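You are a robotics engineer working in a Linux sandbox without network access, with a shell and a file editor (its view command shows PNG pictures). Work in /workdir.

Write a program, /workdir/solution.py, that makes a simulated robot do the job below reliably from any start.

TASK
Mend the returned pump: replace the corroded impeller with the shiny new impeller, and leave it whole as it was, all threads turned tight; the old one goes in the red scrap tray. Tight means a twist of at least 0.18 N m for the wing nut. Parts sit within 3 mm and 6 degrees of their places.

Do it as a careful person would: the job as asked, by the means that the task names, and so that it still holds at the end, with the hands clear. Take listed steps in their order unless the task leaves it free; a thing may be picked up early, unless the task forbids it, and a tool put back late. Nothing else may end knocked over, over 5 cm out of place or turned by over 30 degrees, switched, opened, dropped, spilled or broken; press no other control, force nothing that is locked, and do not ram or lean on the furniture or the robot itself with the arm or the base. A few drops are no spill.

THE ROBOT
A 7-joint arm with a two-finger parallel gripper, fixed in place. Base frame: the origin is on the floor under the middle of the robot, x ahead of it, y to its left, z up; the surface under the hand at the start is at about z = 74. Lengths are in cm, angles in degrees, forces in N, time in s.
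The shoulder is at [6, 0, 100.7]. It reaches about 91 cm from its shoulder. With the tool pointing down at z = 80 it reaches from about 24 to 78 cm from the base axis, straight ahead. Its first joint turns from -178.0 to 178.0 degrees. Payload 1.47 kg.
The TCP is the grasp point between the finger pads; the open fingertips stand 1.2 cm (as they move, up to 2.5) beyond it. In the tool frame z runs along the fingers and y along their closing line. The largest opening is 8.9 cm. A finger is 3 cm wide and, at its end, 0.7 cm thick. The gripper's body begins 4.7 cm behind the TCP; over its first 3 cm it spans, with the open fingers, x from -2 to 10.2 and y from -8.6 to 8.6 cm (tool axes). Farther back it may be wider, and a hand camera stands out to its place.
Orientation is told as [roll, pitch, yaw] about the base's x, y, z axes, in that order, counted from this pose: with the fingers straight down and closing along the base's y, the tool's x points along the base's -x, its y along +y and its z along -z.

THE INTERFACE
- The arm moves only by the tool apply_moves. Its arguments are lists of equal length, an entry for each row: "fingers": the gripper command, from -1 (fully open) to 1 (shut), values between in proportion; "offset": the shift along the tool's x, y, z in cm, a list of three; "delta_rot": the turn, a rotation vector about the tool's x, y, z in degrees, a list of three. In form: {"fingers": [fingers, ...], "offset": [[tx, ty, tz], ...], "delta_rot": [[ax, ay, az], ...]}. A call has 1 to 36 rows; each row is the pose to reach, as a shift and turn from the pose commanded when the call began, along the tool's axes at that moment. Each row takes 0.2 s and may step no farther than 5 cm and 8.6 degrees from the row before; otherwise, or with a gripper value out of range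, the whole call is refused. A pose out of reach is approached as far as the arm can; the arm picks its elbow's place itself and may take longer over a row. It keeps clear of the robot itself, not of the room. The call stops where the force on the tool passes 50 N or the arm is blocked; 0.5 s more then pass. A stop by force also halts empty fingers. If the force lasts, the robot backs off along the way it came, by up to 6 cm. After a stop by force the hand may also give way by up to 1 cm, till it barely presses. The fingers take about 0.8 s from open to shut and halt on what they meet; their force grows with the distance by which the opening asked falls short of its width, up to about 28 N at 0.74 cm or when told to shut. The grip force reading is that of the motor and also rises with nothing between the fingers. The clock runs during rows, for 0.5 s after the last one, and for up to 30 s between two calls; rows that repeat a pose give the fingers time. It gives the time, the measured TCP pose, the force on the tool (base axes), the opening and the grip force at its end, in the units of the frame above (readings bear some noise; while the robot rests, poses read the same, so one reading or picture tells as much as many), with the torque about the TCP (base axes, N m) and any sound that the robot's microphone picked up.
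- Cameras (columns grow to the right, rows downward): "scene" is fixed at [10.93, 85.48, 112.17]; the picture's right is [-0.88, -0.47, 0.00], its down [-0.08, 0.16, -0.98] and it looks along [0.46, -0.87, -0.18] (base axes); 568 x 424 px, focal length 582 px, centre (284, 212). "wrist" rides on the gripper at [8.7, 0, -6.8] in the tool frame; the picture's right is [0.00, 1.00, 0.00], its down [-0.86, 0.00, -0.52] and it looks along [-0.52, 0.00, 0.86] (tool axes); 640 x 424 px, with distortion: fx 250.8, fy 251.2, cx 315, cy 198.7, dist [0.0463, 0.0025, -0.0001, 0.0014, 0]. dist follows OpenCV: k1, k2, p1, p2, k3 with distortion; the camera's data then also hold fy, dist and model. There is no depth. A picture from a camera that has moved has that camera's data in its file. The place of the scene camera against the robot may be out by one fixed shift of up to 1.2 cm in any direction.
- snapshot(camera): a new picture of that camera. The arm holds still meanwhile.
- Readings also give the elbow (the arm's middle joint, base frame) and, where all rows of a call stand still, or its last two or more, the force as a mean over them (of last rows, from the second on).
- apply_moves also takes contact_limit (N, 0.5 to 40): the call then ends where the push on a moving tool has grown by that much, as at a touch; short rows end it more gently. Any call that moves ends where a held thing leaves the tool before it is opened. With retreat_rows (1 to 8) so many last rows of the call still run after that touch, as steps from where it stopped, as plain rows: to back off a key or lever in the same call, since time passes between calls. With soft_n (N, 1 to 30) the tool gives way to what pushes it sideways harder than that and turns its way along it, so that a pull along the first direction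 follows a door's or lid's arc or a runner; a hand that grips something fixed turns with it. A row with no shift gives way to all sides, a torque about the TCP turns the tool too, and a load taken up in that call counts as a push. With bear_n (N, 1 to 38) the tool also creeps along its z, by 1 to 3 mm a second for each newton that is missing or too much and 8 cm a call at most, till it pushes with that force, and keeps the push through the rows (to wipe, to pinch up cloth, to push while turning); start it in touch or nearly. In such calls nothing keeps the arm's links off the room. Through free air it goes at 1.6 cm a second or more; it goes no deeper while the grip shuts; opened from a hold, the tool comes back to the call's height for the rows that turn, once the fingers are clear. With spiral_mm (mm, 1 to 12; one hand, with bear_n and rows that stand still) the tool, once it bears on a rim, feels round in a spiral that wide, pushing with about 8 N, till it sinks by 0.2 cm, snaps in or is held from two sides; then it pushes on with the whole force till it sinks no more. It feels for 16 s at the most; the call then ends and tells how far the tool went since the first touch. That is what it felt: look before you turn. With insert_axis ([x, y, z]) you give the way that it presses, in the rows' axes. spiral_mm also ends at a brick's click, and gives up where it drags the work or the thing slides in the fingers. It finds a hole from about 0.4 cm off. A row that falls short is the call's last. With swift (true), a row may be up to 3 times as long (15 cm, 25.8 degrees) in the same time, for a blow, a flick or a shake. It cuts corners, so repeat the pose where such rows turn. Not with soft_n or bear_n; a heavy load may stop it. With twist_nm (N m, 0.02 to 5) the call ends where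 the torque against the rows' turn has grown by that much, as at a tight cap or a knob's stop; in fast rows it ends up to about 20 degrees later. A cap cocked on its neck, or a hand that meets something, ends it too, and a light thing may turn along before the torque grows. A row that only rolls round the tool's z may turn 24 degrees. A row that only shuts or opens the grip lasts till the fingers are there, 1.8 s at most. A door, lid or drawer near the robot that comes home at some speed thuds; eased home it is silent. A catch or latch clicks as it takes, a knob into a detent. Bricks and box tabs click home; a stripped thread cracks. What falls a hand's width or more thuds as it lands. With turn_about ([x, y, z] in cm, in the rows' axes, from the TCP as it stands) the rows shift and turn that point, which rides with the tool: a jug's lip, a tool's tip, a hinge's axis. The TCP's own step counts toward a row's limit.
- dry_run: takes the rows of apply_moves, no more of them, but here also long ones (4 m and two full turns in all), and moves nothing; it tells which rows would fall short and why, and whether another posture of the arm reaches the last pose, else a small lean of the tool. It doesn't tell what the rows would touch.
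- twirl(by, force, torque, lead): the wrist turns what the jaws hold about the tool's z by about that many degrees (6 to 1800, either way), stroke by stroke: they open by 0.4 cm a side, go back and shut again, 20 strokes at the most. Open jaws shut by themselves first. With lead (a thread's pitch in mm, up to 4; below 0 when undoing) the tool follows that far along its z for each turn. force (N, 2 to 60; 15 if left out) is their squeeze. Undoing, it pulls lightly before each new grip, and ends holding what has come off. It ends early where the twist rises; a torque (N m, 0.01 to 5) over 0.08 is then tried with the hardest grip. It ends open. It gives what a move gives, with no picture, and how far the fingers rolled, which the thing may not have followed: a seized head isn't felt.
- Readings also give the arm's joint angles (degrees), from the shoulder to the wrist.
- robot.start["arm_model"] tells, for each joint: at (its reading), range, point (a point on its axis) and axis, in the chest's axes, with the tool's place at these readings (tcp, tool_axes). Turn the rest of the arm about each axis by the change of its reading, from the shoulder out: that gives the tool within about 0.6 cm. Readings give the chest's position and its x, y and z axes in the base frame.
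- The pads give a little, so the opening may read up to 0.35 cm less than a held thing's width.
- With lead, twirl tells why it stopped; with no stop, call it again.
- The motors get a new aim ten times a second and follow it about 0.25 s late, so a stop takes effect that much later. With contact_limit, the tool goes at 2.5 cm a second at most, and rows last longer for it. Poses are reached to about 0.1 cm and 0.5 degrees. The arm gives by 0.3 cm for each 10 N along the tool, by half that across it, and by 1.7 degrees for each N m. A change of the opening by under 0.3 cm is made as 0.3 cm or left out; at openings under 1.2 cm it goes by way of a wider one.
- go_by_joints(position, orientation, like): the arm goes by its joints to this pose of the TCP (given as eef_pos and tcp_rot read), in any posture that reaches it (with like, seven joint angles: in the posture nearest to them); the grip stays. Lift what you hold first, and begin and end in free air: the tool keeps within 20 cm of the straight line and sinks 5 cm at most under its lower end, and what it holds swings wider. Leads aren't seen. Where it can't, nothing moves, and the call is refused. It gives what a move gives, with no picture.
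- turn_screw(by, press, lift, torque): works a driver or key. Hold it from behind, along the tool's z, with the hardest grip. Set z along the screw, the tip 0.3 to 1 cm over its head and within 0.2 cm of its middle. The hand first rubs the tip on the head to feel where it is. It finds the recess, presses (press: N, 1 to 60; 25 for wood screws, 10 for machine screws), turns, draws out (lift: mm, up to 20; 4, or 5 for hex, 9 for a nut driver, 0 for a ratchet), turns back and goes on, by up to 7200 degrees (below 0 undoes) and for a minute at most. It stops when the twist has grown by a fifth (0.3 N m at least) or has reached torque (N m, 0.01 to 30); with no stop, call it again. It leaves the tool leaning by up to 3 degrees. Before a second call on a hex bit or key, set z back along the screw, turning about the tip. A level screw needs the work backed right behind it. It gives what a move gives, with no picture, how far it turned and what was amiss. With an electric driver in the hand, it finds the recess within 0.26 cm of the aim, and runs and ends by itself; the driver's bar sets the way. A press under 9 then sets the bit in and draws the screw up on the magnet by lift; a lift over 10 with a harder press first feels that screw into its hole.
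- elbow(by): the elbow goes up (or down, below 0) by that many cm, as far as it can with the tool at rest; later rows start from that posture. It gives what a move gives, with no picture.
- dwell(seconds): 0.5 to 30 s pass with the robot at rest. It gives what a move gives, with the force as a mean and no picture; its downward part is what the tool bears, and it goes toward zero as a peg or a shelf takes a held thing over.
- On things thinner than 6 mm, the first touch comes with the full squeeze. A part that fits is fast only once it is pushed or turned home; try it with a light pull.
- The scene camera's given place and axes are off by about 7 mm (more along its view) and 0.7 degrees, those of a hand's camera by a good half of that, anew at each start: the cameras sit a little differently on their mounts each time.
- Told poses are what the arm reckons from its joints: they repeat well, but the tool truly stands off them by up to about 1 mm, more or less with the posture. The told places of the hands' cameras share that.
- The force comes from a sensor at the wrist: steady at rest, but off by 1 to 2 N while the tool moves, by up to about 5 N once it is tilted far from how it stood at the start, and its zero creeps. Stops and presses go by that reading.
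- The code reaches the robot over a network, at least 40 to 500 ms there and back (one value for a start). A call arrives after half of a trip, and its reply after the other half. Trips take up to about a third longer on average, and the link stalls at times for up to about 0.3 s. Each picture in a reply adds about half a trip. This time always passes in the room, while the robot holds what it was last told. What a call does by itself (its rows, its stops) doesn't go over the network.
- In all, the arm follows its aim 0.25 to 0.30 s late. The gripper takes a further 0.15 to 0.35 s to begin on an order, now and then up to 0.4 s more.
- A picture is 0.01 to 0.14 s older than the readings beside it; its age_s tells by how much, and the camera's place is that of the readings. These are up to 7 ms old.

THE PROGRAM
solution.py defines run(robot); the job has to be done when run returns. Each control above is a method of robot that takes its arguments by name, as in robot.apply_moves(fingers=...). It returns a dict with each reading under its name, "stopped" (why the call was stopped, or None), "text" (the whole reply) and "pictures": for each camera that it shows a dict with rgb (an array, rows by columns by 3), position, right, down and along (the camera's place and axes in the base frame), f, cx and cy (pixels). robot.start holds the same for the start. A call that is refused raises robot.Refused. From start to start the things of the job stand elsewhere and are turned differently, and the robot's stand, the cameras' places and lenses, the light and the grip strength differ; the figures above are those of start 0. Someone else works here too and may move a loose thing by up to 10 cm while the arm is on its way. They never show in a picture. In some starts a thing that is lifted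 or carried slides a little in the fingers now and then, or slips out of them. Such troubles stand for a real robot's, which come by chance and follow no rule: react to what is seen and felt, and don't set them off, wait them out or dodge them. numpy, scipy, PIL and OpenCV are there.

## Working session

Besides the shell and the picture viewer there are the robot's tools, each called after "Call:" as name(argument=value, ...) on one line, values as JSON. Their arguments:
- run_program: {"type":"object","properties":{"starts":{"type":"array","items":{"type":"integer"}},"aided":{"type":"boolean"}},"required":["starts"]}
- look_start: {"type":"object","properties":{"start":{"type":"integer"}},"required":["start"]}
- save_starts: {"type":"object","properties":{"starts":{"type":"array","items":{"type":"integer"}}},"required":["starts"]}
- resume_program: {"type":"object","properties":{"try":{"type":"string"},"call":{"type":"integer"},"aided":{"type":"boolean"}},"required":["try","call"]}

Start 0 reads:
time_s: 0.0
eef_pos: [36.19, -28.83, 108.25]
tcp_rot: [0.0, 0.0, 0.0]
contact_force: [-0.1, 0.0, 0.0]
wrist_torque: [0.0, -0.01, 0.0]
finger_gap: 8.9
grasp_force: 0.0
joint angles: [-32.7, -12.1, -9.7, 110.5, -2.0, 81.3, 138.1]
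elbow: [4.6, -0.19, 130.4]
chest position: [-0.01, 0.01, 100.7]
chest axes: [[1.0, -0.0002, 0.0], [0.0002, 1.0, 0.0], [0.0, 0.0, 1.0]]
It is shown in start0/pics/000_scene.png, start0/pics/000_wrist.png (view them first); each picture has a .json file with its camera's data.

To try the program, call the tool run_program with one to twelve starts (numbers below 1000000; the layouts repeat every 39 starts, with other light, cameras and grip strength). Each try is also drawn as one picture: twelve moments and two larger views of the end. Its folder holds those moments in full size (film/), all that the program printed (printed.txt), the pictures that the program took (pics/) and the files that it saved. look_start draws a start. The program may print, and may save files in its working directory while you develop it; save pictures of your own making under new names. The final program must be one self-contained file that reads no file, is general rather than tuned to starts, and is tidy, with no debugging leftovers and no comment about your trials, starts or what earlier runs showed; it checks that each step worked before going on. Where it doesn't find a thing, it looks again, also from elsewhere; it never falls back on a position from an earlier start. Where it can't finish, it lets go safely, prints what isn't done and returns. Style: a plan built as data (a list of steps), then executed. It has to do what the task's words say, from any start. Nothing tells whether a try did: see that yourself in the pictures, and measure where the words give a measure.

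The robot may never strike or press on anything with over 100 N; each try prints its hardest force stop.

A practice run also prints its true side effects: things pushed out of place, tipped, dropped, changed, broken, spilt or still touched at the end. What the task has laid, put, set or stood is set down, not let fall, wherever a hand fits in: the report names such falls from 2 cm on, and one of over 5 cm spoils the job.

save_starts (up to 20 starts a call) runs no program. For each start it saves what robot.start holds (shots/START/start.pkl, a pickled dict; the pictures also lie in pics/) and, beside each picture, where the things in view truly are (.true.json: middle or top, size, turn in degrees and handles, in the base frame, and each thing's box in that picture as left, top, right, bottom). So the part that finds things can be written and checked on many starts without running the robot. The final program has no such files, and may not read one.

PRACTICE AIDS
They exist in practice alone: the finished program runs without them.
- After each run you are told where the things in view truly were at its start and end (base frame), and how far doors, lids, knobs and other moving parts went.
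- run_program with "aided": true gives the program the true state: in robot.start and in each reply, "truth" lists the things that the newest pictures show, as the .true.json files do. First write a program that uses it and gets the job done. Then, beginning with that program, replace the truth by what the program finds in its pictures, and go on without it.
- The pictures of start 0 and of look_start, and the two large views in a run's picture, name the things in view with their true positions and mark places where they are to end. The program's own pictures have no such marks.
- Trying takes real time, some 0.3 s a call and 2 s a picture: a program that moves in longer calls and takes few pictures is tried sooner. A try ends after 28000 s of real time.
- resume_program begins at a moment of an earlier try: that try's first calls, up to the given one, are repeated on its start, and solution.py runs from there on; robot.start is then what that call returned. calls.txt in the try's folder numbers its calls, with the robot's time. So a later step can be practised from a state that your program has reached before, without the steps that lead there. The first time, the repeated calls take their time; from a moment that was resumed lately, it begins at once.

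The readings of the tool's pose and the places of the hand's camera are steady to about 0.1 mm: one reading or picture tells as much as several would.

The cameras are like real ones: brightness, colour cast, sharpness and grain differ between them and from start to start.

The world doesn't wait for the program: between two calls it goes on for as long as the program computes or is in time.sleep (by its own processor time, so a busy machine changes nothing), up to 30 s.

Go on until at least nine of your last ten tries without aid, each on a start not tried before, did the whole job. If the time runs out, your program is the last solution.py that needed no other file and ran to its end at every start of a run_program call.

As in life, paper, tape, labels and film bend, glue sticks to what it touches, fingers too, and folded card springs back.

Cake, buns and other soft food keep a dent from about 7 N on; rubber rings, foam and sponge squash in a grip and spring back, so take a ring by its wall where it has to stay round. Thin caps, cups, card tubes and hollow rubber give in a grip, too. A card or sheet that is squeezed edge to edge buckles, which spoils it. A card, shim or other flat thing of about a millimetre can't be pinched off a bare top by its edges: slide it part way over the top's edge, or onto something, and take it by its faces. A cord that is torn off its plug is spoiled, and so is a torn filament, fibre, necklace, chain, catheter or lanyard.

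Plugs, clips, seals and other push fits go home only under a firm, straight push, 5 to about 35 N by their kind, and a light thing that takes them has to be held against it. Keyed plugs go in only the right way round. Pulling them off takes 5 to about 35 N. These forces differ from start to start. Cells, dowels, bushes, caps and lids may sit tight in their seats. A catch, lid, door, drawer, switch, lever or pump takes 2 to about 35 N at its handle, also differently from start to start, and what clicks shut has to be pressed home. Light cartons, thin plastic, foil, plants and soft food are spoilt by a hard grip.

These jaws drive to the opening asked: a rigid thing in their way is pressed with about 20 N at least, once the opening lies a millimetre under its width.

```bash
cd /workdir; ls -laR . | head -50; cat start0/pics/*.json; nproc; free -g; python3 -c "import cv2, numpy, scipy; print(cv2.__version__, numpy.__version__, scipy.__version__)"; python3 --version
```

```text
.:
total 16
drwxr-xr-x  4 agent agent 4096 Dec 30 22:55 .
drwxr-xr-x 22 root  root  4096 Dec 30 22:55 ..
drwxr-xr-x  2 agent agent 4096 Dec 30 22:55 pics
drwxr-xr-x  3 agent agent 4096 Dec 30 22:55 start0

./pics:
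total 8
drwxr-xr-x 2 agent agent 4096 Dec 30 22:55 .
drwxr-xr-x 4 agent agent 4096 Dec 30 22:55 ..

./start0:
total 12
drwxr-xr-x 3 agent agent 4096 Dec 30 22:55 .
drwxr-xr-x 4 agent agent 4096 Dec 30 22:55 ..
drwxr-xr-x 2 agent agent 4096 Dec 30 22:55 pics

./start0/pics:
total 656
drwxr-xr-x 2 agent agent   4096 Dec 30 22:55 .
drwxr-xr-x 3 agent agent   4096 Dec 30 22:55 ..
-rw-r--r-- 1 agent agent    197 Jan  1  1970 000_scene.json
-rw-r--r-- 1 agent agent 383981 Jan  1  1970 000_scene.png
-rw-r--r-- 1 agent agent    273 Jan  1  1970 000_wrist.json
-rw-r--r-- 1 agent agent 267000 Jan  1  1970 000_wrist.png
{"position": [10.93, 85.48, 112.17], "right": [-0.8832, -0.4691, 0.0], "down": [-0.0831, 0.1565, -0.9842], "along": [0.4617, -0.8692, -0.1772], "f": 582.5, "cx": 284.0, "cy": 212.0, "age_s": 0.063}{"position": [27.54, -28.94, 115.07], "right": [-0.0001, 1.0, 0.0008], "down": [0.8556, -0.0004, 0.5176], "along": [0.5176, 0.0007, -0.8556], "f": 250.8, "cx": 315.0, "cy": 198.7, "fy": 251.2, "dist": [0.0463, 0.0025, -0.0001, 0.0014, 0], "model": "radial", "age_s": 0.024}2
               total        used        free      shared  buff/cache   available
Mem:               3           0           3           0           0           3
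Swap:              0           0           0
4.12.0 2.3.5 1.16.1
Python 3.13.15
```

View /workdir/start0/pics/000_scene.png

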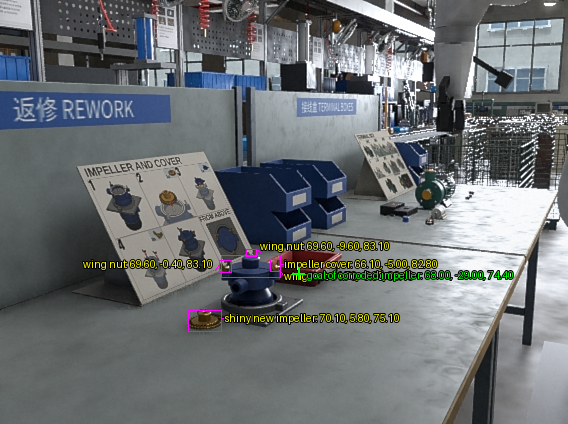

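View /workdir/start0/pics/000_wrist.png

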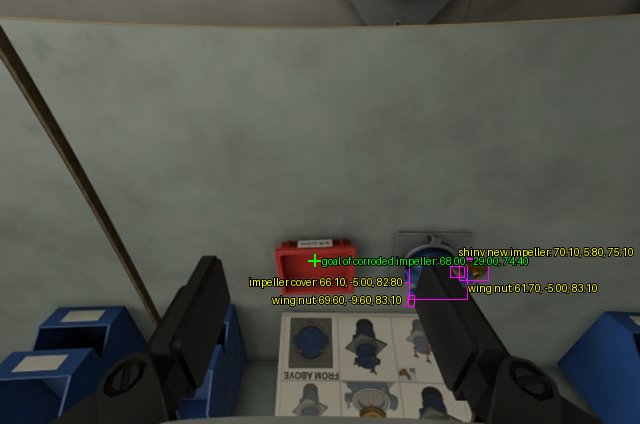

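Call:
save_starts(starts=[0,1,2,3,4,5,6,7,8,9,10,11,12,13,14,15,16,17,18,19])

```text
shots/0: start.pkl, pics/000_scene.true.json, pics/000_wrist.true.json
shots/1: start.pkl, pics/000_scene.true.json, pics/000_wrist.true.json
shots/2: start.pkl, pics/000_scene.true.json, pics/000_wrist.true.json
shots/3: start.pkl, pics/000_scene.true.json, pics/000_wrist.true.json
shots/4: start.pkl, pics/000_scene.true.json, pics/000_wrist.true.json
shots/5: start.pkl, pics/000_scene.true.json, pics/000_wrist.true.json
shots/6: start.pkl, pics/000_scene.true.json, pics/000_wrist.true.json
shots/7: start.pkl, pics/000_scene.true.json, pics/000_wrist.true.json
shots/8: start.pkl, pics/000_scene.true.json, pics/000_wrist.true.json
shots/9: start.pkl, pics/000_scene.true.json, pics/000_wrist.true.json
shots/10: start.pkl, pics/000_scene.true.json, pics/000_wrist.true.json
shots/11: start.pkl, pics/000_scene.true.json, pics/000_wrist.true.json
shots/12: start.pkl, pics/000_scene.true.json, pics/000_wrist.true.json
shots/13: start.pkl, pics/000_scene.true.json, pics/000_wrist.true.json
shots/14: start.pkl, pics/000_scene.true.json, pics/000_wrist.true.json
shots/15: start.pkl, pics/000_scene.true.json, pics/000_wrist.true.json
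shots/16: start.pkl, pics/000_scene.true.json, pics/000_wrist.true.json
shots/17: start.pkl, pics/000_scene.true.json, pics/000_wrist.true.json
shots/18: start.pkl, pics/000_scene.true.json, pics/000_wrist.true.json
shots/19: start.pkl, pics/000_scene.true.json, pics/000_wrist.true.json
```

Call:
look_start(start=1)

```text
time_s: 0.0
eef_pos: [22.92, 34.3, 111.33]
tcp_rot: [0.0, 0.0, 0.0]
contact_force: [0.0, 0.0, 0.0]
wrist_torque: [-0.01, 0.0, 0.0]
finger_gap: 8.88
grasp_force: 0.0
joint angles: [63.7, -17.8, 0.0, 111.0, 0.0, 86.8, -116.3]
elbow: [4.2, -3.49, 130.18]
chest position: [0.01, 0.01, 100.69]
chest axes: [[1.0, -0.0002, 0.0], [0.0002, 1.0, 0.0], [0.0, 0.0, 1.0]]
pictures: runs/002_start1/pics/000_scene.png, runs/002_start1/pics/000_wrist.png
```

Call:
save_starts(starts=[20,21,22,23,24,25,26,27,28,29,30,31,32,33,34,35,36,37,38])

```text
shots/20: start.pkl, pics/000_scene.true.json, pics/000_wrist.true.json
shots/21: start.pkl, pics/000_scene.true.json, pics/000_wrist.true.json
shots/22: start.pkl, pics/000_scene.true.json, pics/000_wrist.true.json
shots/23: start.pkl, pics/000_scene.true.json, pics/000_wrist.true.json
shots/24: start.pkl, pics/000_scene.true.json, pics/000_wrist.true.json
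shots/25: start.pkl, pics/000_scene.true.json, pics/000_wrist.true.json
shots/26: start.pkl, pics/000_scene.true.json, pics/000_wrist.true.json
shots/27: start.pkl, pics/000_scene.true.json, pics/000_wrist.true.json
shots/28: start.pkl, pics/000_scene.true.json, pics/000_wrist.true.json
shots/29: start.pkl, pics/000_scene.true.json, pics/000_wrist.true.json
shots/30: start.pkl, pics/000_scene.true.json, pics/000_wrist.true.json
shots/31: start.pkl, pics/000_scene.true.json, pics/000_wrist.true.json
shots/32: start.pkl, pics/000_scene.true.json, pics/000_wrist.true.json
shots/33: start.pkl, pics/000_scene.true.json, pics/000_wrist.true.json
shots/34: start.pkl, pics/000_scene.true.json, pics/000_wrist.true.json
shots/35: start.pkl, pics/000_scene.true.json, pics/000_wrist.true.json
shots/36: start.pkl, pics/000_scene.true.json, pics/000_wrist.true.json
shots/37: start.pkl, pics/000_scene.true.json, pics/000_wrist.true.json
shots/38: start.pkl, pics/000_scene.true.json, pics/000_wrist.true.json
```

```bash
cd /workdir; ls -R shots/0; cat shots/0/pics/*.true.json; python3 -c "
import pickle
d=pickle.load(open('shots/0/start.pkl','rb'))
for k,v in d.items():
    if k=='pictures':
        for c,p in v.items():
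            print(c,{a:(b if a!='rgb' else b.shape) for a,b in p.items()})
    else: print(k,repr(v))
"
```

```text
shots/0:
pics
start.pkl

shots/0/pics:
000_scene.json
000_scene.png
000_scene.true.json
000_wrist.json
000_wrist.png
000_wrist.true.json
{"time_s": 0.0, "things": [{"name": "shiny new impeller", "centre": [70.1, 5.8, 75.1], "size": [5.9, 5.9, 2.2], "yaw": 61.0, "tilt": 0, "foot_top_z": [74.0, 76.2], "box": [188, 310, 221, 331]}, {"name": "impeller cover", "centre": [66.1, -5.0, 82.8], "size": [10.8, 10.5, 2.5], "yaw": -90.0, "tilt": 0, "foot_top_z": [81.6, 84.1], "box": [221, 255, 280, 277]}, {"name": "wing nut", "centre": [69.6, -9.6, 83.1], "size": [3.2, 1.4, 1.8], "yaw": -90.0, "tilt": 0, "foot_top_z": [82.2, 84.0], "box": [246, 249, 256, 256]}, {"name": "wing nut", "centre": [69.6, -0.4, 83.1], "size": [3.2, 1.4, 1.8], "yaw": -90.0, "tilt": 0, "foot_top_z": [82.2, 84.0], "box": [219, 260, 231, 272]}, {"name": "wing nut", "centre": [61.7, -5.0, 83.1], "size": [3.2, 1.4, 1.8], "yaw": -90.0, "tilt": 0, "foot_top_z": [82.2, 84.0], "box": [270, 259, 280, 271]}, {"name": "scrap", "top": [68.0, -29.0, 74.4], "size": [14.2, 11.2], "yaw": -87.0}]}{"time_s": 0.0, "things": [{"name": "shiny new impeller", "centre": [70.1, 5.8, 75.1], "size": [5.9, 5.9, 2.2], "yaw": 61.0, "tilt": 0, "foot_top_z": [74.0, 76.2], "box": [459, 259, 488, 280]}, {"name": "impeller cover", "centre": [66.1, -5.0, 82.8], "size": [10.8, 10.5, 2.5], "yaw": -90.0, "tilt": 0, "foot_top_z": [81.6, 84.1], "box": [409, 263, 467, 299]}, {"name": "wing nut", "centre": [69.6, -9.6, 83.1], "size": [3.2, 1.4, 1.8], "yaw": -90.0, "tilt": 0, "foot_top_z": [82.2, 84.0], "box": [408, 295, 414, 306]}, {"name": "wing nut", "centre": [69.6, -0.4, 83.1], "size": [3.2, 1.4, 1.8], "yaw": -90.0, "tilt": 0, "foot_top_z":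 [82.2, 84.0]}, {"name": "wing nut", "centre": [61.7, -5.0, 83.1], "size": [3.2, 1.4, 1.8], "yaw": -90.0, "tilt": 0, "foot_top_z": [82.2, 84.0], "box": [450, 266, 464, 277]}, {"name": "scrap", "top": [68.0, -29.0, 74.4], "size": [14.2, 11.2], "yaw": -87.0}]}stopped None
text 'time_s: 0.0\neef_pos: [36.19, -28.83, 108.25]\ntcp_rot: [0.0, 0.0, 0.0]\ncontact_force: [-0.1, 0.0, 0.0]\nwrist_torque: [0.0, -0.01, 0.0]\nfinger_gap: 8.9\ngrasp_force: 0.0\njoint angles: [-32.7, -12.1, -9.7, 110.5, -2.0, 81.3, 138.1]\nelbow: [4.6, -0.19, 130.4]\nchest position: [-0.01, 0.01, 100.7]\nchest axes: [[1.0, -0.0002, 0.0], [0.0002, 1.0, 0.0], [0.0, 0.0, 1.0]]'
time_s 0.0
eef_pos [36.19, -28.83, 108.25]
tcp_rot [0.0, 0.0, 0.0]
contact_force [-0.1, 0.0, 0.0]
wrist_torque [0.0, -0.01, 0.0]
finger_gap 8.9
grasp_force 0.0
joint angles [-32.7, -12.1, -9.7, 110.5, -2.0, 81.3, 138.1]
elbow [4.6, -0.19, 130.4]
chest position [-0.01, 0.01, 100.7]
chest axes [[1.0, -0.0002, 0.0], [0.0002, 1.0, 0.0], [0.0, 0.0, 1.0]]
scene {'position': array([ 10.93,  85.48, 112.17]), 'right': array([-0.8832, -0.4691,  0.    ]), 'down': array([-0.0831,  0.1565, -0.9842]), 'along': array([ 0.4617, -0.8692, -0.1772]), 'f': 582.5, 'cx': 284.0, 'cy': 212.0, 'age_s': 0.063, 'rgb': (424, 568, 3)}
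wrist {'position': array([ 27.54, -28.94, 115.07]), 'right': array([-1.e-04,  1.e+00,  8.e-04]), 'down': array([ 8.556e-01, -4.000e-04,  5.176e-01]), 'along': array([ 5.176e-01,  7.000e-04, -8.556e-01]), 'f': 250.8, 'cx': 315.0, 'cy': 198.7, 'fy': 251.2, 'dist': array([ 0.0463,  0.0025, -0.0001,  0.0014,  0.    ]), 'model': 'radial', 'age_s': 0.024, 'rgb': (424, 640, 3)}
arm_model {'at': [-32.65, -12.05, -9.72, 110.54, -2.04, 81.31, 138.13], 'range': [[-175.0, 175.0], [-116.0, 118.0], [-175.0, 175.0], [-3.0, 181.0], [-175.0, 175.0], [-95.0, 178.0], [-175.0, 175.0]], 'point': [[6.0, 0.0, 0.0], [6.0, 0.0, 0.0], [0.85, 3.3, 28.65], [4.63, -0.18, 29.73], [30.54, -23.75, 32.24], [30.54, -23.75, 32.24], [36.2, -28.83, 22.55]], 'axis': [[0.0, 0.0, 1.0], [0.5396, 0.8419, 0.0], [-0.1758, 0.1127, 0.978], [0.6708, 0.7408, 0.0352], [0.7364, -0.6596, -0.1503], [0.6672, 0.7449, 0.0], [0.0005, -0.0005, -1.0]], 'slides': [False, False, False, False, False, False, False], 'tcp': [36.21, -28.83, 7.57], 'tool_axes': [[-1.0, -0.0003, -0.0005], [-0.0003, 1.0, -0.0005], [0.0005, -0.0005, -1.0]]}
```

View /workdir/runs/002_start1/pics/000_scene.png

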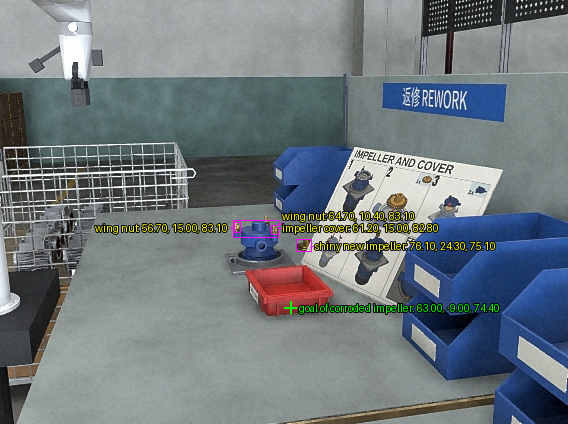

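View /workdir/runs/002_start1/pics/000_wrist.png

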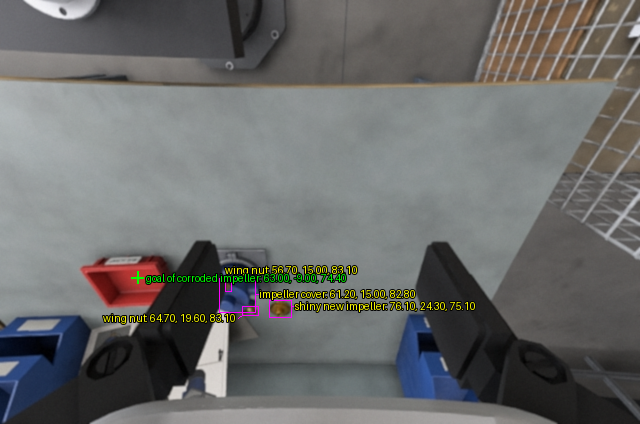

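```bash
cd /workdir; cat > tab.py <<'E'
import json,pickle,numpy as np
for s in range(39):
    d=pickle.load(open(f'shots/{s}/start.pkl','rb'))
    T={}
    for c in ('scene','wrist'):
        for t in json.load(open(f'shots/{s}/pics/000_{c}.true.json'))['things']:
            T[(t['name'],tuple(t.get('centre',t.get('top'))))]=t
    print(s,d['eef_pos'],d['tcp_rot'],np.round(d['pictures']['scene']['position']),d['pictures']['scene']['rgb'].shape,d['pictures']['wrist']['rgb'].shape,d['pictures']['wrist']['f'])
    for k,t in T.items(): print('    ',k[0],k[1],t['size'],t['yaw'],t.get('foot_top_z'),end=';')
    print()
E
python3 tab.py
```

```text
0 [36.19, -28.83, 108.25] [0.0, 0.0, 0.0] [ 11.  85. 112.] (424, 568, 3) (424, 640, 3) 250.8
     shiny new impeller (70.1, 5.8, 75.1) [5.9, 5.9, 2.2] 61.0 [74.0, 76.2];     impeller cover (66.1, -5.0, 82.8) [10.8, 10.5, 2.5] -90.0 [81.6, 84.1];     wing nut (69.6, -9.6, 83.1) [3.2, 1.4, 1.8] -90.0 [82.2, 84.0];     wing nut (69.6, -0.4, 83.1) [3.2, 1.4, 1.8] -90.0 [82.2, 84.0];     wing nut (61.7, -5.0, 83.1) [3.2, 1.4, 1.8] -90.0 [82.2, 84.0];     scrap (68.0, -29.0, 74.4) [14.2, 11.2] -87.0 None;
1 [22.92, 34.3, 111.33] [0.0, 0.0, 0.0] [  38. -114.  116.] (424, 568, 3) (424, 640, 3) 250.8
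     shiny new impeller (76.1, 24.3, 75.1) [5.9, 5.9, 2.2] 118.0 [74.0, 76.2];     impeller cover (61.2, 15.0, 82.8) [10.8, 10.5, 2.5] -90.0 [81.6, 84.1];     wing nut (64.7, 10.4, 83.1) [3.2, 1.4, 1.8] -90.0 [82.2, 84.0];     wing nut (64.7, 19.6, 83.1) [3.2, 1.4, 1.8] -90.0 [82.2, 84.0];     wing nut (56.7, 15.0, 83.1) [3.2, 1.4, 1.8] -90.0 [82.2, 84.0];     scrap (63.0, -9.0, 74.4) [14.2, 11.2] -87.0 None;
2 [43.87, 6.39, 107.5] [0.0, -0.1, 0.0] [ 16. -68. 118.] (424, 568, 3) (424, 640, 3) 250.8
     shiny new impeller (51.5, 9.3, 75.1) [5.9, 5.9, 2.2] 71.0 [74.0, 76.2];     impeller cover (71.2, 10.0, 82.8) [10.8, 10.5, 2.5] -90.0 [81.6, 84.1];     wing nut (74.7, 5.4, 83.1) [3.2, 1.4, 1.8] -90.0 [82.2, 84.0];     wing nut (74.7, 14.6, 83.1) [3.2, 1.4, 1.8] -90.0 [82.2, 84.0];     wing nut (66.7, 10.0, 83.1) [3.2, 1.4, 1.8] -90.0 [82.2, 84.0];     scrap (73.0, -14.0, 74.4) [14.2, 11.2] -87.0 None;
3 [34.46, -30.23, 111.6] [0.0, 0.0, -0.1] [ 14. -68. 122.] (424, 568, 3) (424, 640, 3) 250.8
     shiny new impeller (64.4, 17.4, 75.1) [5.9, 5.9, 2.2] -125.0 [74.0, 76.2];     impeller cover (66.1, 0.0, 82.8) [10.8, 10.5, 2.5] -90.0 [81.6, 84.1];     wing nut (69.6, -4.6, 83.1) [3.2, 1.4, 1.8] -90.0 [82.2, 84.0];     wing nut (69.7, 4.6, 83.1) [3.2, 1.4, 1.8] -90.0 [82.2, 84.0];     wing nut (61.7, 0.0, 83.1) [3.2, 1.4, 1.8] -90.0 [82.2, 84.0];     scrap (68.0, -24.0, 74.4) [14.2, 11.2] -87.0 None;
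4 [47.91, 2.54, 103.85] [0.0, 0.0, 0.0] [ 10. -76. 118.] (424, 568, 3) (424, 640, 3) 250.8
     shiny new impeller (42.4, -11.7, 75.1) [5.9, 5.9, 2.2] -130.0 [74.0, 76.2];     impeller cover (61.2, 5.0, 82.8) [10.8, 10.5, 2.5] -90.0 [81.6, 84.1];     wing nut (64.7, 0.4, 83.1) [3.2, 1.4, 1.8] -90.0 [82.2, 84.0];     wing nut (64.7, 9.6, 83.1) [3.2, 1.4, 1.8] -90.0 [82.2, 84.0];     wing nut (56.7, 5.0, 83.1) [3.2, 1.4, 1.8] -90.0 [82.2, 84.0];     scrap (63.0, -19.0, 74.4) [14.2, 11.2] -87.0 None;     red scrap tray (63.0, -19.0, 76.0) [15.0, 12.0, 4.0] -87.0 [74.0, 78.0];
5 [42.29, 30.99, 102.71] [0.1, 0.0, -0.1] [ 22. -61. 114.] (424, 568, 3) (424, 640, 3) 250.8
     shiny new impeller (59.0, 23.7, 75.1) [5.9, 5.9, 2.2] 94.0 [74.0, 76.2];     impeller cover (61.2, 10.0, 82.8) [10.8, 10.5, 2.5] -90.0 [81.6, 84.1];     wing nut (64.7, 5.4, 83.1) [3.2, 1.4, 1.8] -90.0 [82.2, 84.0];     wing nut (64.7, 14.6, 83.1) [3.2, 1.4, 1.8] -90.0 [82.2, 84.0];     wing nut (56.7, 10.0, 83.1) [3.2, 1.4, 1.8] -90.0 [82.2, 84.0];     scrap (63.0, -14.0, 74.4) [14.2, 11.2] -87.0 None;
6 [35.75, 33.31, 110.44] [-0.1, 0.0, 0.0] [ 41. -86. 120.] (424, 568, 3) (424, 640, 3) 250.8
     shiny new impeller (63.9, 15.9, 75.1) [5.9, 5.9, 2.2] -43.0 [74.0, 76.2];     impeller cover (71.1, 0.0, 82.8) [10.8, 10.5, 2.5] -90.0 [81.6, 84.1];     wing nut (74.6, -4.6, 83.1) [3.2, 1.4, 1.8] -90.0 [82.2, 84.0];     wing nut (74.7, 4.6, 83.1) [3.2, 1.4, 1.8] -90.0 [82.2, 84.0];     wing nut (66.7, 0.0, 83.1) [3.2, 1.4, 1.8] -90.0 [82.2, 84.0];     scrap (73.0, -24.0, 74.4) [14.2, 11.2] -87.0 None;
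7 [42.36, -23.25, 111.4] [0.1, 0.0, 0.0] [ 38. -75. 117.] (424, 568, 3) (424, 640, 3) 250.8
     shiny new impeller (41.3, 25.9, 75.1) [5.9, 5.9, 2.2] 46.0 [74.0, 76.2];     impeller cover (61.1, 10.0, 82.8) [10.8, 10.5, 2.5] -90.0 [81.6, 84.1];     wing nut (64.7, 5.4, 83.1) [3.2, 1.4, 1.8] -90.0 [82.2, 84.0];     wing nut (64.7, 14.6, 83.1) [3.2, 1.4, 1.8] -90.0 [82.2, 84.0];     wing nut (56.7, 10.0, 83.1) [3.2, 1.4, 1.8] -90.0 [82.2, 84.0];     scrap (63.0, -14.0, 74.4) [14.2, 11.2] -87.0 None;     red scrap tray (63.0, -14.0, 76.0) [15.0, 12.0, 4.0] -87.0 [74.0, 78.0];
8 [42.94, -8.39, 108.65] [0.0, -0.1, -0.1] [ 69.  30. 124.] (424, 568, 3) (424, 640, 3) 250.8
     shiny new impeller (68.1, -29.2, 75.1) [5.9, 5.9, 2.2] -134.0 [74.0, 76.2];     impeller cover (57.4, -36.2, 82.8) [10.8, 10.5, 2.5] -135.0 [81.6, 84.1];     wing nut (56.6, -41.9, 83.1) [3.2, 1.4, 1.8] -135.0 [82.2, 84.0];     wing nut (63.1, -35.4, 83.1) [3.2, 1.4, 1.8] -135.0 [82.2, 84.0];     wing nut (54.2, -33.0, 83.1) [3.2, 1.4, 1.8] -135.0 [82.2, 84.0];     scrap (41.7, -54.4, 74.4) [14.2, 11.2] -132.0 None;
9 [43.6, 5.33, 103.67] [0.0, -0.1, 0.0] [  8.  39. 108.] (424, 568, 3) (424, 640, 3) 250.8
     shiny new impeller (72.7, -6.5, 75.1) [5.9, 5.9, 2.2] -115.0 [74.0, 76.2];     impeller cover (61.1, -5.0, 82.8) [10.8, 10.5, 2.5] -90.0 [81.6, 84.1];     wing nut (64.6, -9.6, 83.1) [3.2, 1.4, 1.8] -90.0 [82.2, 84.0];     wing nut (64.6, -0.4, 83.1) [3.2, 1.4, 1.8] -90.0 [82.2, 84.0];     wing nut (56.7, -5.0, 83.1) [3.2, 1.4, 1.8] -90.0 [82.2, 84.0];     scrap (63.0, -29.0, 74.4) [14.2, 11.2] -87.0 None;
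10 [40.98, -20.58, 108.45] [0.0, 0.0, 0.0] [ 42. -77. 124.] (424, 568, 3) (424, 640, 3) 250.8
     shiny new impeller (78.8, 13.3, 75.1) [5.9, 5.9, 2.2] -67.0 [74.0, 76.2];     impeller cover (66.2, 5.0, 82.8) [10.8, 10.5, 2.5] -90.0 [81.6, 84.1];     wing nut (69.7, 0.4, 83.1) [3.2, 1.4, 1.8] -90.0 [82.2, 84.0];     wing nut (69.7, 9.6, 83.1) [3.2, 1.4, 1.8] -90.0 [82.2, 84.0];     wing nut (61.7, 5.0, 83.1) [3.2, 1.4, 1.8] -90.0 [82.2, 84.0];     scrap (68.0, -19.0, 74.4) [14.2, 11.2] -87.0 None;     red scrap tray (68.0, -19.0, 76.0) [15.0, 12.0, 4.0] -87.0 [74.0, 78.0];
11 [43.74, -30.64, 104.8] [0.0, 0.0, 0.0] [ 43. 106. 128.] (424, 568, 3) (424, 640, 3) 250.8
     shiny new impeller (66.9, 21.6, 75.1) [5.9, 5.9, 2.2] -71.0 [74.0, 76.2];     impeller cover (61.1, 0.0, 82.8) [10.8, 10.5, 2.5] -90.0 [81.6, 84.1];     wing nut (64.6, -4.6, 83.1) [3.2, 1.4, 1.8] -90.0 [82.2, 84.0];     wing nut (64.7, 4.6, 83.1) [3.2, 1.4, 1.8] -90.0 [82.2, 84.0];     wing nut (56.7, 0.0, 83.1) [3.2, 1.4, 1.8] -90.0 [82.2, 84.0];     scrap (63.0, -24.0, 74.4) [14.2, 11.2] -87.0 None;     red scrap tray (63.0, -24.0, 76.0) [15.0, 12.0, 4.0] -87.0 [74.0, 78.0];
12 [38.68, -5.89, 107.14] [0.1, 0.1, -0.1] [ 30.  52. 120.] (424, 568, 3) (424, 640, 3) 250.8
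     shiny new impeller (73.1, 8.9, 75.1) [5.9, 5.9, 2.2] 98.0 [74.0, 76.2];     impeller cover (66.1, -5.0, 82.8) [10.8, 10.5, 2.5] -90.0 [81.6, 84.1];     wing nut (69.6, -9.6, 83.1) [3.2, 1.4, 1.8] -90.0 [82.2, 84.0];     wing nut (69.6, -0.4, 83.1) [3.2, 1.4, 1.8] -90.0 [82.2, 84.0];     wing nut (61.7, -5.0, 83.1) [3.2, 1.4, 1.8] -90.0 [82.2, 84.0];     scrap (68.0, -29.0, 74.4) [14.2, 11.2] -87.0 None;
13 [40.41, -21.57, 106.14] [0.0, 0.0, 0.0] [ 52. -85. 112.] (424, 568, 3) (424, 640, 3) 250.8
     shiny new impeller (52.3, 13.4, 75.1) [5.9, 5.9, 2.2] -59.0 [74.0, 76.2];     impeller cover (66.1, 0.0, 82.8) [10.8, 10.5, 2.5] -90.0 [81.6, 84.1];     wing nut (69.7, -4.6, 83.1) [3.2, 1.4, 1.8] -90.0 [82.2, 84.0];     wing nut (69.7, 4.6, 83.1) [3.2, 1.4, 1.8] -90.0 [82.2, 84.0];     wing nut (61.7, 0.0, 83.1) [3.2, 1.4, 1.8] -90.0 [82.2, 84.0];     scrap (68.0, -24.0, 74.4) [14.2, 11.2] -87.0 None;     red scrap tray (68.0, -24.0, 76.0) [15.0, 12.0, 4.0] -87.0 [74.0, 78.0];
14 [46.97, -4.75, 104.62] [-0.1, -0.2, 0.0] [  2. -66. 114.] (424, 568, 3) (424, 640, 3) 250.8
     shiny new impeller (56.9, 20.1, 75.1) [5.9, 5.9, 2.2] 169.0 [74.0, 76.2];     impeller cover (61.1, 0.0, 82.8) [10.8, 10.5, 2.5] -90.0 [81.6, 84.1];     wing nut (64.6, -4.6, 83.1) [3.2, 1.4, 1.8] -90.0 [82.2, 84.0];     wing nut (64.7, 4.6, 83.1) [3.2, 1.4, 1.8] -90.0 [82.2, 84.0];     wing nut (56.7, 0.0, 83.1) [3.2, 1.4, 1.8] -90.0 [82.2, 84.0];     scrap (63.0, -24.0, 74.4) [14.2, 11.2] -87.0 None;     red scrap tray (63.0, -24.0, 76.0) [15.0, 12.0, 4.0] -87.0 [74.0, 78.0];
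15 [42.39, 13.77, 105.77] [0.0, 0.0, 0.0] [ 47.  65. 118.] (424, 568, 3) (424, 640, 3) 250.8
     shiny new impeller (49.8, -2.3, 75.1) [5.9, 5.9, 2.2] -106.0 [74.0, 76.2];     impeller cover (61.1, 0.0, 82.8) [10.8, 10.5, 2.5] -90.0 [81.6, 84.1];     wing nut (64.6, -4.6, 83.1) [3.2, 1.4, 1.8] -90.0 [82.2, 84.0];     wing nut (64.7, 4.6, 83.1) [3.2, 1.4, 1.8] -90.0 [82.2, 84.0];     wing nut (56.7, 0.0, 83.1) [3.2, 1.4, 1.8] -90.0 [82.2, 84.0];     scrap (63.0, -24.0, 74.4) [14.2, 11.2] -87.0 None;
16 [24.09, 31.28, 107.97] [0.0, 0.0, 0.0] [ 19.  80. 116.] (424, 568, 3) (424, 640, 3) 250.8
     shiny new impeller (69.1, 27.5, 75.1) [5.9, 5.9, 2.2] -15.0 [74.0, 76.2];     impeller cover (66.2, 15.0, 82.8) [10.8, 10.5, 2.5] -90.0 [81.6, 84.1];     wing nut (69.7, 10.4, 83.1) [3.2, 1.4, 1.8] -90.0 [82.2, 84.0];     wing nut (69.7, 19.6, 83.1) [3.2, 1.4, 1.8] -90.0 [82.2, 84.0];     wing nut (61.7, 15.0, 83.1) [3.2, 1.4, 1.8] -90.0 [82.2, 84.0];     scrap (68.0, -9.0, 74.4) [14.2, 11.2] -87.0 None;
17 [37.45, -24.56, 109.75] [0.0, 0.0, -0.1] [ 17.  71. 121.] (424, 568, 3) (424, 640, 3) 250.8
     shiny new impeller (67.9, 30.4, 75.1) [5.9, 5.9, 2.2] 117.0 [74.0, 76.2];     impeller cover (61.2, 15.0, 82.8) [10.8, 10.5, 2.5] -90.0 [81.6, 84.1];     wing nut (64.7, 10.4, 83.1) [3.2, 1.4, 1.8] -90.0 [82.2, 84.0];     wing nut (64.7, 19.6, 83.1) [3.2, 1.4, 1.8] -90.0 [82.2, 84.0];     wing nut (56.7, 15.0, 83.1) [3.2, 1.4, 1.8] -90.0 [82.2, 84.0];     scrap (63.0, -9.0, 74.4) [14.2, 11.2] -87.0 None;
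18 [40.27, -17.06, 104.47] [0.0, 0.0, 0.0] [ 22. -74. 125.] (424, 568, 3) (424, 640, 3) 250.8
     shiny new impeller (58.5, 10.9, 75.1) [5.9, 5.9, 2.2] -163.0 [74.0, 76.2];     impeller cover (61.1, 0.0, 82.8) [10.8, 10.5, 2.5] -90.0 [81.6, 84.1];     wing nut (64.7, -4.6, 83.1) [3.2, 1.4, 1.8] -90.0 [82.2, 84.0];     wing nut (64.7, 4.6, 83.1) [3.2, 1.4, 1.8] -90.0 [82.2, 84.0];     wing nut (56.7, 0.0, 83.1) [3.2, 1.4, 1.8] -90.0 [82.2, 84.0];     scrap (63.0, -24.0, 74.4) [14.2, 11.2] -87.0 None;     red scrap tray (63.0, -24.0, 76.0) [15.0, 12.0, 4.0] -87.0 [74.0, 78.0];
19 [36.42, 29.32, 112.12] [0.0, 0.0, 0.0] [ 35.  76. 122.] (424, 568, 3) (424, 640, 3) 250.8
     shiny new impeller (77.7, 10.2, 75.1) [5.9, 5.9, 2.2] -147.0 [74.0, 76.2];     impeller cover (66.1, 0.0, 82.8) [10.8, 10.5, 2.5] -90.0 [81.6, 84.1];     wing nut (69.6, -4.6, 83.1) [3.2, 1.4, 1.8] -90.0 [82.2, 84.0];     wing nut (69.7, 4.6, 83.1) [3.2, 1.4, 1.8] -90.0 [82.2, 84.0];     wing nut (61.7, 0.0, 83.1) [3.2, 1.4, 1.8] -90.0 [82.2, 84.0];     scrap (68.0, -24.0, 74.4) [14.2, 11.2] -87.0 None;
20 [37.81, 15.84, 103.52] [0.0, 0.0, 0.0] [ 39.  67. 118.] (424, 568, 3) (424, 640, 3) 250.8
     shiny new impeller (70.1, 16.6, 75.1) [5.9, 5.9, 2.2] 145.0 [74.0, 76.2];     impeller cover (71.1, 0.0, 82.8) [10.8, 10.5, 2.5] -90.0 [81.6, 84.1];     wing nut (74.6, -4.6, 83.1) [3.2, 1.4, 1.8] -90.0 [82.2, 84.0];     wing nut (74.7, 4.6, 83.1) [3.2, 1.4, 1.8] -90.0 [82.2, 84.0];     wing nut (66.7, 0.0, 83.1) [3.2, 1.4, 1.8] -90.0 [82.2, 84.0];     scrap (73.0, -24.0, 74.4) [14.2, 11.2] -87.0 None;
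21 [42.96, 7.58, 102.55] [0.0, 0.0, -0.1] [  29. -112.  139.] (424, 568, 3) (424, 640, 3) 250.8
     shiny new impeller (57.8, 3.9, 75.1) [5.9, 5.9, 2.2] -2.0 [74.0, 76.2];     impeller cover (71.1, 0.0, 82.8) [10.8, 10.5, 2.5] -90.0 [81.6, 84.1];     wing nut (74.6, -4.6, 83.1) [3.2, 1.4, 1.8] -90.0 [82.2, 84.0];     wing nut (74.7, 4.6, 83.1) [3.2, 1.4, 1.8] -90.0 [82.2, 84.0];     wing nut (66.7, 0.0, 83.1) [3.2, 1.4, 1.8] -90.0 [82.2, 84.0];     scrap (73.0, -24.0, 74.4) [14.2, 11.2] -87.0 None;
22 [45.88, 25.55, 104.4] [0.0, 0.0, -0.1] [ 58. -81. 116.] (424, 568, 3) (424, 640, 3) 250.8
     shiny new impeller (40.6, 4.1, 75.1) [5.9, 5.9, 2.2] -92.0 [74.0, 76.2];     impeller cover (66.2, 10.0, 82.8) [10.8, 10.5, 2.5] -90.0 [81.6, 84.1];     wing nut (69.7, 5.4, 83.1) [3.2, 1.4, 1.8] -90.0 [82.2, 84.0];     wing nut (69.7, 14.6, 83.1) [3.2, 1.4, 1.8] -90.0 [82.2, 84.0];     wing nut (61.7, 10.0, 83.1) [3.2, 1.4, 1.8] -90.0 [82.2, 84.0];     scrap (68.0, -14.0, 74.4) [14.2, 11.2] -87.0 None;
23 [40.81, 2.95, 107.39] [0.4, 0.1, -0.3] [ 46. 161. 129.] (424, 568, 3) (424, 640, 3) 250.8
     shiny new impeller (46.2, 25.5, 75.1) [5.9, 5.9, 2.2] 82.0 [74.0, 76.2];     impeller cover (61.2, 20.0, 82.8) [10.8, 10.5, 2.5] -90.0 [81.6, 84.1];     wing nut (64.7, 15.4, 83.1) [3.2, 1.4, 1.8] -90.0 [82.2, 84.0];     wing nut (64.7, 24.6, 83.1) [3.2, 1.4, 1.8] -90.0 [82.2, 84.0];     wing nut (56.7, 20.0, 83.1) [3.2, 1.4, 1.8] -90.0 [82.2, 84.0];     scrap (63.0, -4.0, 74.4) [14.2, 11.2] -87.0 None;     red scrap tray (63.0, -4.0, 76.0) [15.0, 12.0, 4.0] -87.0 [74.0, 78.0];
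24 [37.66, 37.83, 107.39] [-0.1, 0.0, 0.0] [  32. -107.  124.] (424, 568, 3) (424, 640, 3) 250.8
     shiny new impeller (53.5, 36.0, 75.1) [5.9, 5.9, 2.2] 0.0 [74.0, 76.2];     impeller cover (66.2, 15.0, 82.8) [10.8, 10.5, 2.5] -90.0 [81.6, 84.1];     wing nut (69.7, 10.4, 83.1) [3.2, 1.4, 1.8] -90.0 [82.2, 84.0];     wing nut (69.7, 19.6, 83.1) [3.2, 1.4, 1.8] -90.0 [82.2, 84.0];     wing nut (61.7, 15.0, 83.1) [3.2, 1.4, 1.8] -90.0 [82.2, 84.0];     scrap (68.0, -9.0, 74.4) [14.2, 11.2] -87.0 None;
25 [46.72, 0.39, 101.93] [0.0, 0.0, 0.0] [ 39. -81. 125.] (424, 568, 3) (424, 640, 3) 250.8
     shiny new impeller (80.2, 9.0, 75.1) [5.9, 5.9, 2.2] 49.0 [74.0, 76.2];     impeller cover (66.1, 0.0, 82.8) [10.8, 10.5, 2.5] -90.0 [81.6, 84.1];     wing nut (69.6, -4.6, 83.1) [3.2, 1.4, 1.8] -90.0 [82.2, 84.0];     wing nut (69.7, 4.6, 83.1) [3.2, 1.4, 1.8] -90.0 [82.2, 84.0];     wing nut (61.7, 0.0, 83.1) [3.2, 1.4, 1.8] -90.0 [82.2, 84.0];     scrap (70.8, -14.1, 74.4) [14.2, 11.2] -180.0 None;     red scrap tray (70.8, -14.1, 76.0) [15.0, 12.0, 4.0] -180.0 [74.0, 78.0];
26 [41.06, -22.34, 107.6] [0.1, 0.1, 0.1] [ -3.  95. 115.] (424, 568, 3) (424, 640, 3) 250.8
     shiny new impeller (50.8, 12.7, 75.1) [5.9, 5.9, 2.2] 103.0 [74.0, 76.2];     impeller cover (66.2, 10.0, 82.8) [10.8, 10.5, 2.5] -90.0 [81.6, 84.1];     wing nut (69.7, 5.4, 83.1) [3.2, 1.4, 1.8] -90.0 [82.2, 84.0];     wing nut (69.7, 14.6, 83.1) [3.2, 1.4, 1.8] -90.0 [82.2, 84.0];     wing nut (61.7, 10.0, 83.1) [3.2, 1.4, 1.8] -90.0 [82.2, 84.0];     scrap (68.0, -14.0, 74.4) [14.2, 11.2] -87.0 None;     red scrap tray (68.0, -14.0, 76.0) [15.0, 12.0, 4.0] -87.0 [74.0, 78.0];
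27 [41.61, 28.66, 110.98] [0.0, 0.0, 0.0] [ 45. -78. 115.] (424, 568, 3) (424, 640, 3) 250.8
     shiny new impeller (70.8, 35.1, 75.1) [5.9, 5.9, 2.2] 18.0 [74.0, 76.2];     impeller cover (66.2, 5.0, 82.8) [10.8, 10.5, 2.5] -90.0 [81.6, 84.1];     wing nut (69.7, 0.4, 83.1) [3.2, 1.4, 1.8] -90.0 [82.2, 84.0];     wing nut (69.7, 9.6, 83.1) [3.2, 1.4, 1.8] -90.0 [82.2, 84.0];     wing nut (61.7, 5.0, 83.1) [3.2, 1.4, 1.8] -90.0 [82.2, 84.0];     scrap (68.0, -19.0, 74.4) [14.2, 11.2] -87.0 None;
28 [39.05, 2.82, 105.12] [0.0, 0.0, 0.0] [ 57.  70. 120.] (424, 568, 3) (424, 640, 3) 250.8
     shiny new impeller (47.9, -4.3, 75.1) [5.9, 5.9, 2.2] 85.0 [74.0, 76.2];     impeller cover (66.2, 5.0, 82.8) [10.8, 10.5, 2.5] -90.0 [81.6, 84.1];     wing nut (69.7, 0.4, 83.1) [3.2, 1.4, 1.8] -90.0 [82.2, 84.0];     wing nut (69.7, 9.6, 83.1) [3.2, 1.4, 1.8] -90.0 [82.2, 84.0];     wing nut (61.7, 5.0, 83.1) [3.2, 1.4, 1.8] -90.0 [82.2, 84.0];
29 [41.97, 33.06, 101.68] [0.0, 0.0, 0.0] [ 28.  73. 111.] (424, 568, 3) (424, 640, 3) 250.8
     shiny new impeller (79.2, 25.8, 75.1) [5.9, 5.9, 2.2] 31.0 [74.0, 76.2];     impeller cover (66.1, 10.0, 82.8) [10.8, 10.5, 2.5] -90.0 [81.6, 84.1];     wing nut (69.7, 5.4, 83.1) [3.2, 1.4, 1.8] -90.0 [82.2, 84.0];     wing nut (69.7, 14.6, 83.1) [3.2, 1.4, 1.8] -90.0 [82.2, 84.0];     wing nut (61.7, 10.0, 83.1) [3.2, 1.4, 1.8] -90.0 [82.2, 84.0];     scrap (68.0, -14.0, 74.4) [14.2, 11.2] -87.0 None;
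30 [27.8, -31.64, 105.15] [0.0, 0.0, 0.0] [-10.  83. 127.] (424, 568, 3) (424, 640, 3) 250.8
     shiny new impeller (74.8, 12.7, 75.1) [5.9, 5.9, 2.2] -12.0 [74.0, 76.2];     impeller cover (66.1, -5.0, 82.8) [10.8, 10.5, 2.5] -90.0 [81.6, 84.1];     wing nut (69.6, -9.6, 83.1) [3.2, 1.4, 1.8] -90.0 [82.2, 84.0];     wing nut (69.6, -0.4, 83.1) [3.2, 1.4, 1.8] -90.0 [82.2, 84.0];     wing nut (61.7, -5.0, 83.1) [3.2, 1.4, 1.8] -90.0 [82.2, 84.0];     scrap (68.0, -29.0, 74.4) [14.2, 11.2] -87.0 None;
31 [34.82, -23.02, 111.93] [0.0, -0.1, -0.2] [  4. -62. 108.] (424, 568, 3) (424, 640, 3) 250.8
     shiny new impeller (63.2, 12.3, 75.1) [5.9, 5.9, 2.2] -134.0 [74.0, 76.2];     impeller cover (71.1, 0.0, 82.8) [10.8, 10.5, 2.5] -90.0 [81.6, 84.1];     wing nut (74.7, -4.6, 83.1) [3.2, 1.4, 1.8] -90.0 [82.2, 84.0];     wing nut (74.7, 4.6, 83.1) [3.2, 1.4, 1.8] -90.0 [82.2, 84.0];     wing nut (66.7, 0.0, 83.1) [3.2, 1.4, 1.8] -90.0 [82.2, 84.0];     scrap (73.0, -24.0, 74.4) [14.2, 11.2] -87.0 None;
32 [36.81, 13.24, 106.05] [0.0, 0.1, 0.0] [   1. -102.  129.] (424, 568, 3) (424, 640, 3) 250.8
     shiny new impeller (59.3, 18.4, 75.1) [5.9, 5.9, 2.2] 133.0 [74.0, 76.2];     impeller cover (66.1, -5.0, 82.8) [10.8, 10.5, 2.5] -90.0 [81.6, 84.1];     wing nut (69.6, -9.6, 83.1) [3.2, 1.4, 1.8] -90.0 [82.2, 84.0];     wing nut (69.6, -0.4, 83.1) [3.2, 1.4, 1.8] -90.0 [82.2, 84.0];     wing nut (61.7, -5.0, 83.1) [3.2, 1.4, 1.8] -90.0 [82.2, 84.0];     scrap (68.0, -29.0, 74.4) [14.2, 11.2] -87.0 None;
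33 [42.33, -27.1, 102.63] [0.0, 0.0, 0.1] [  4.  37. 116.] (424, 568, 3) (424, 640, 3) 250.8
     shiny new impeller (53.3, -15.3, 75.1) [5.9, 5.9, 2.2] 155.0 [74.0, 76.2];     impeller cover (61.1, -5.0, 82.8) [10.8, 10.5, 2.5] -90.0 [81.6, 84.1];     wing nut (64.6, -9.6, 83.1) [3.2, 1.4, 1.8] -90.0 [82.2, 84.0];     wing nut (64.6, -0.4, 83.1) [3.2, 1.4, 1.8] -90.0 [82.2, 84.0];     wing nut (56.7, -5.0, 83.1) [3.2, 1.4, 1.8] -90.0 [82.2, 84.0];     scrap (63.0, -29.0, 74.4) [14.2, 11.2] -87.0 None;     red scrap tray (63.0, -29.0, 76.0) [15.0, 12.0, 4.0] -87.0 [74.0, 78.0];
34 [40.54, 34.74, 105.56] [0.0, 0.0, 0.0] [ 39.  81. 107.] (424, 568, 3) (424, 640, 3) 250.8
     shiny new impeller (69.8, 18.0, 75.1) [5.9, 5.9, 2.2] 130.0 [74.0, 76.2];     impeller cover (61.1, 0.0, 82.8) [10.8, 10.5, 2.5] -90.0 [81.6, 84.1];     wing nut (64.7, -4.6, 83.1) [3.2, 1.4, 1.8] -90.0 [82.2, 84.0];     wing nut (64.7, 4.6, 83.1) [3.2, 1.4, 1.8] -90.0 [82.2, 84.0];     wing nut (56.7, 0.0, 83.1) [3.2, 1.4, 1.8] -90.0 [82.2, 84.0];     scrap (63.0, -24.0, 74.4) [14.2, 11.2] -87.0 None;
35 [44.94, -11.06, 107.63] [0.0, 0.0, 0.0] [  0.  58. 106.] (424, 568, 3) (424, 640, 3) 250.8
     shiny new impeller (53.3, 21.1, 75.1) [5.9, 5.9, 2.2] 46.0 [74.0, 76.2];     impeller cover (66.2, 5.0, 82.8) [10.8, 10.5, 2.5] -90.0 [81.6, 84.1];     wing nut (69.7, 0.4, 83.1) [3.2, 1.4, 1.8] -90.0 [82.2, 84.0];     wing nut (69.7, 9.6, 83.1) [3.2, 1.4, 1.8] -90.0 [82.2, 84.0];     wing nut (61.7, 5.0, 83.1) [3.2, 1.4, 1.8] -90.0 [82.2, 84.0];     scrap (68.0, -19.0, 74.4) [14.2, 11.2] -87.0 None;     red scrap tray (68.0, -19.0, 76.0) [15.0, 12.0, 4.0] -87.0 [74.0, 78.0];
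36 [39.15, 1.23, 104.41] [0.0, 0.1, 0.0] [ 15. -70. 125.] (424, 568, 3) (424, 640, 3) 250.8
     shiny new impeller (54.1, 6.1, 75.1) [5.9, 5.9, 2.2] -85.0 [74.0, 76.2];     impeller cover (71.2, 5.0, 82.8) [10.8, 10.5, 2.5] -90.0 [81.6, 84.1];     wing nut (74.7, 0.4, 83.1) [3.2, 1.4, 1.8] -90.0 [82.2, 84.0];     wing nut (74.7, 9.6, 83.1) [3.2, 1.4, 1.8] -90.0 [82.2, 84.0];     wing nut (66.7, 5.0, 83.1) [3.2, 1.4, 1.8] -90.0 [82.2, 84.0];     scrap (73.0, -19.0, 74.4) [14.2, 11.2] -87.0 None;
37 [30.37, 33.67, 108.09] [0.0, 0.0, -0.1] [ 53. 125. 118.] (424, 568, 3) (424, 640, 3) 250.8
     shiny new impeller (70.4, 22.2, 75.1) [5.9, 5.9, 2.2] -128.0 [74.0, 76.2];     impeller cover (71.2, 10.0, 82.8) [10.8, 10.5, 2.5] -90.0 [81.6, 84.1];     wing nut (74.7, 5.4, 83.1) [3.2, 1.4, 1.8] -90.0 [82.2, 84.0];     wing nut (74.7, 14.6, 83.1) [3.2, 1.4, 1.8] -90.0 [82.2, 84.0];     wing nut (66.7, 10.0, 83.1) [3.2, 1.4, 1.8] -90.0 [82.2, 84.0];     scrap (73.0, -14.0, 74.4) [14.2, 11.2] -87.0 None;
38 [15.53, -44.08, 104.11] [0.0, -0.1, 0.0] [100.   5. 116.] (424, 568, 3) (424, 640, 3) 250.8
     shiny new impeller (53.5, -31.4, 75.1) [5.9, 5.9, 2.2] 44.0 [74.0, 76.2];     impeller cover (50.3, -43.2, 82.8) [10.8, 10.5, 2.5] -135.0 [81.6, 84.1];     wing nut (49.5, -49.0, 83.1) [3.2, 1.4, 1.8] -135.0 [82.2, 84.0];     wing nut (56.0, -42.5, 83.1) [3.2, 1.4, 1.8] -135.0 [82.2, 84.0];     wing nut (47.2, -40.1, 83.1) [3.2, 1.4, 1.8] -135.0 [82.2, 84.0];     scrap (34.7, -61.5, 74.4) [14.2, 11.2] -132.0 None;     red scrap tray (34.7, -61.5, 76.0) [15.0, 12.0, 4.0] -132.0 [74.0, 78.0];
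```

```bash
cd /workdir; cat > mont.py <<'E'
import cv2,numpy as np,sys
def mont(files,out,cols=3,scale=1.0,labels=None):
    ims=[cv2.imread(f) if isinstance(f,str) else f for f in files]
    ims=[cv2.resize(i,None,fx=scale,fy=scale,interpolation=cv2.INTER_AREA if scale<1 else cv2.INTER_CUBIC) for i in ims]
    h=max(i.shape[0] for i in ims);w=max(i.shape[1] for i in ims)
    rows=(len(ims)+cols-1)//cols
    M=np.zeros((rows*h,cols*w,3),np.uint8)
    for k,i in enumerate(ims):
        r,c=divmod(k,cols);M[r*h:r*h+i.shape[0],c*w:c*w+i.shape[1]]=i
        cv2.putText(M,str(labels[k] if labels else k),(c*w+4,r*h+16),0,0.55,(0,255,255),2)
    cv2.imwrite(out,M)
if __name__=='__main__':
    mont(sys.argv[4:],sys.argv[1],int(sys.argv[2]),float(sys.argv[3]))
E
mkdir -p v; python3 mont.py v/a.png 4 0.8 $(for i in $(seq 0 11); do echo shots/$i/pics/000_scene.png; done); python3 mont.py v/b.png 4 0.7 $(for i in $(seq 0 11); do echo shots/$i/pics/000_wrist.png; done)
```

```text
(no output)
```

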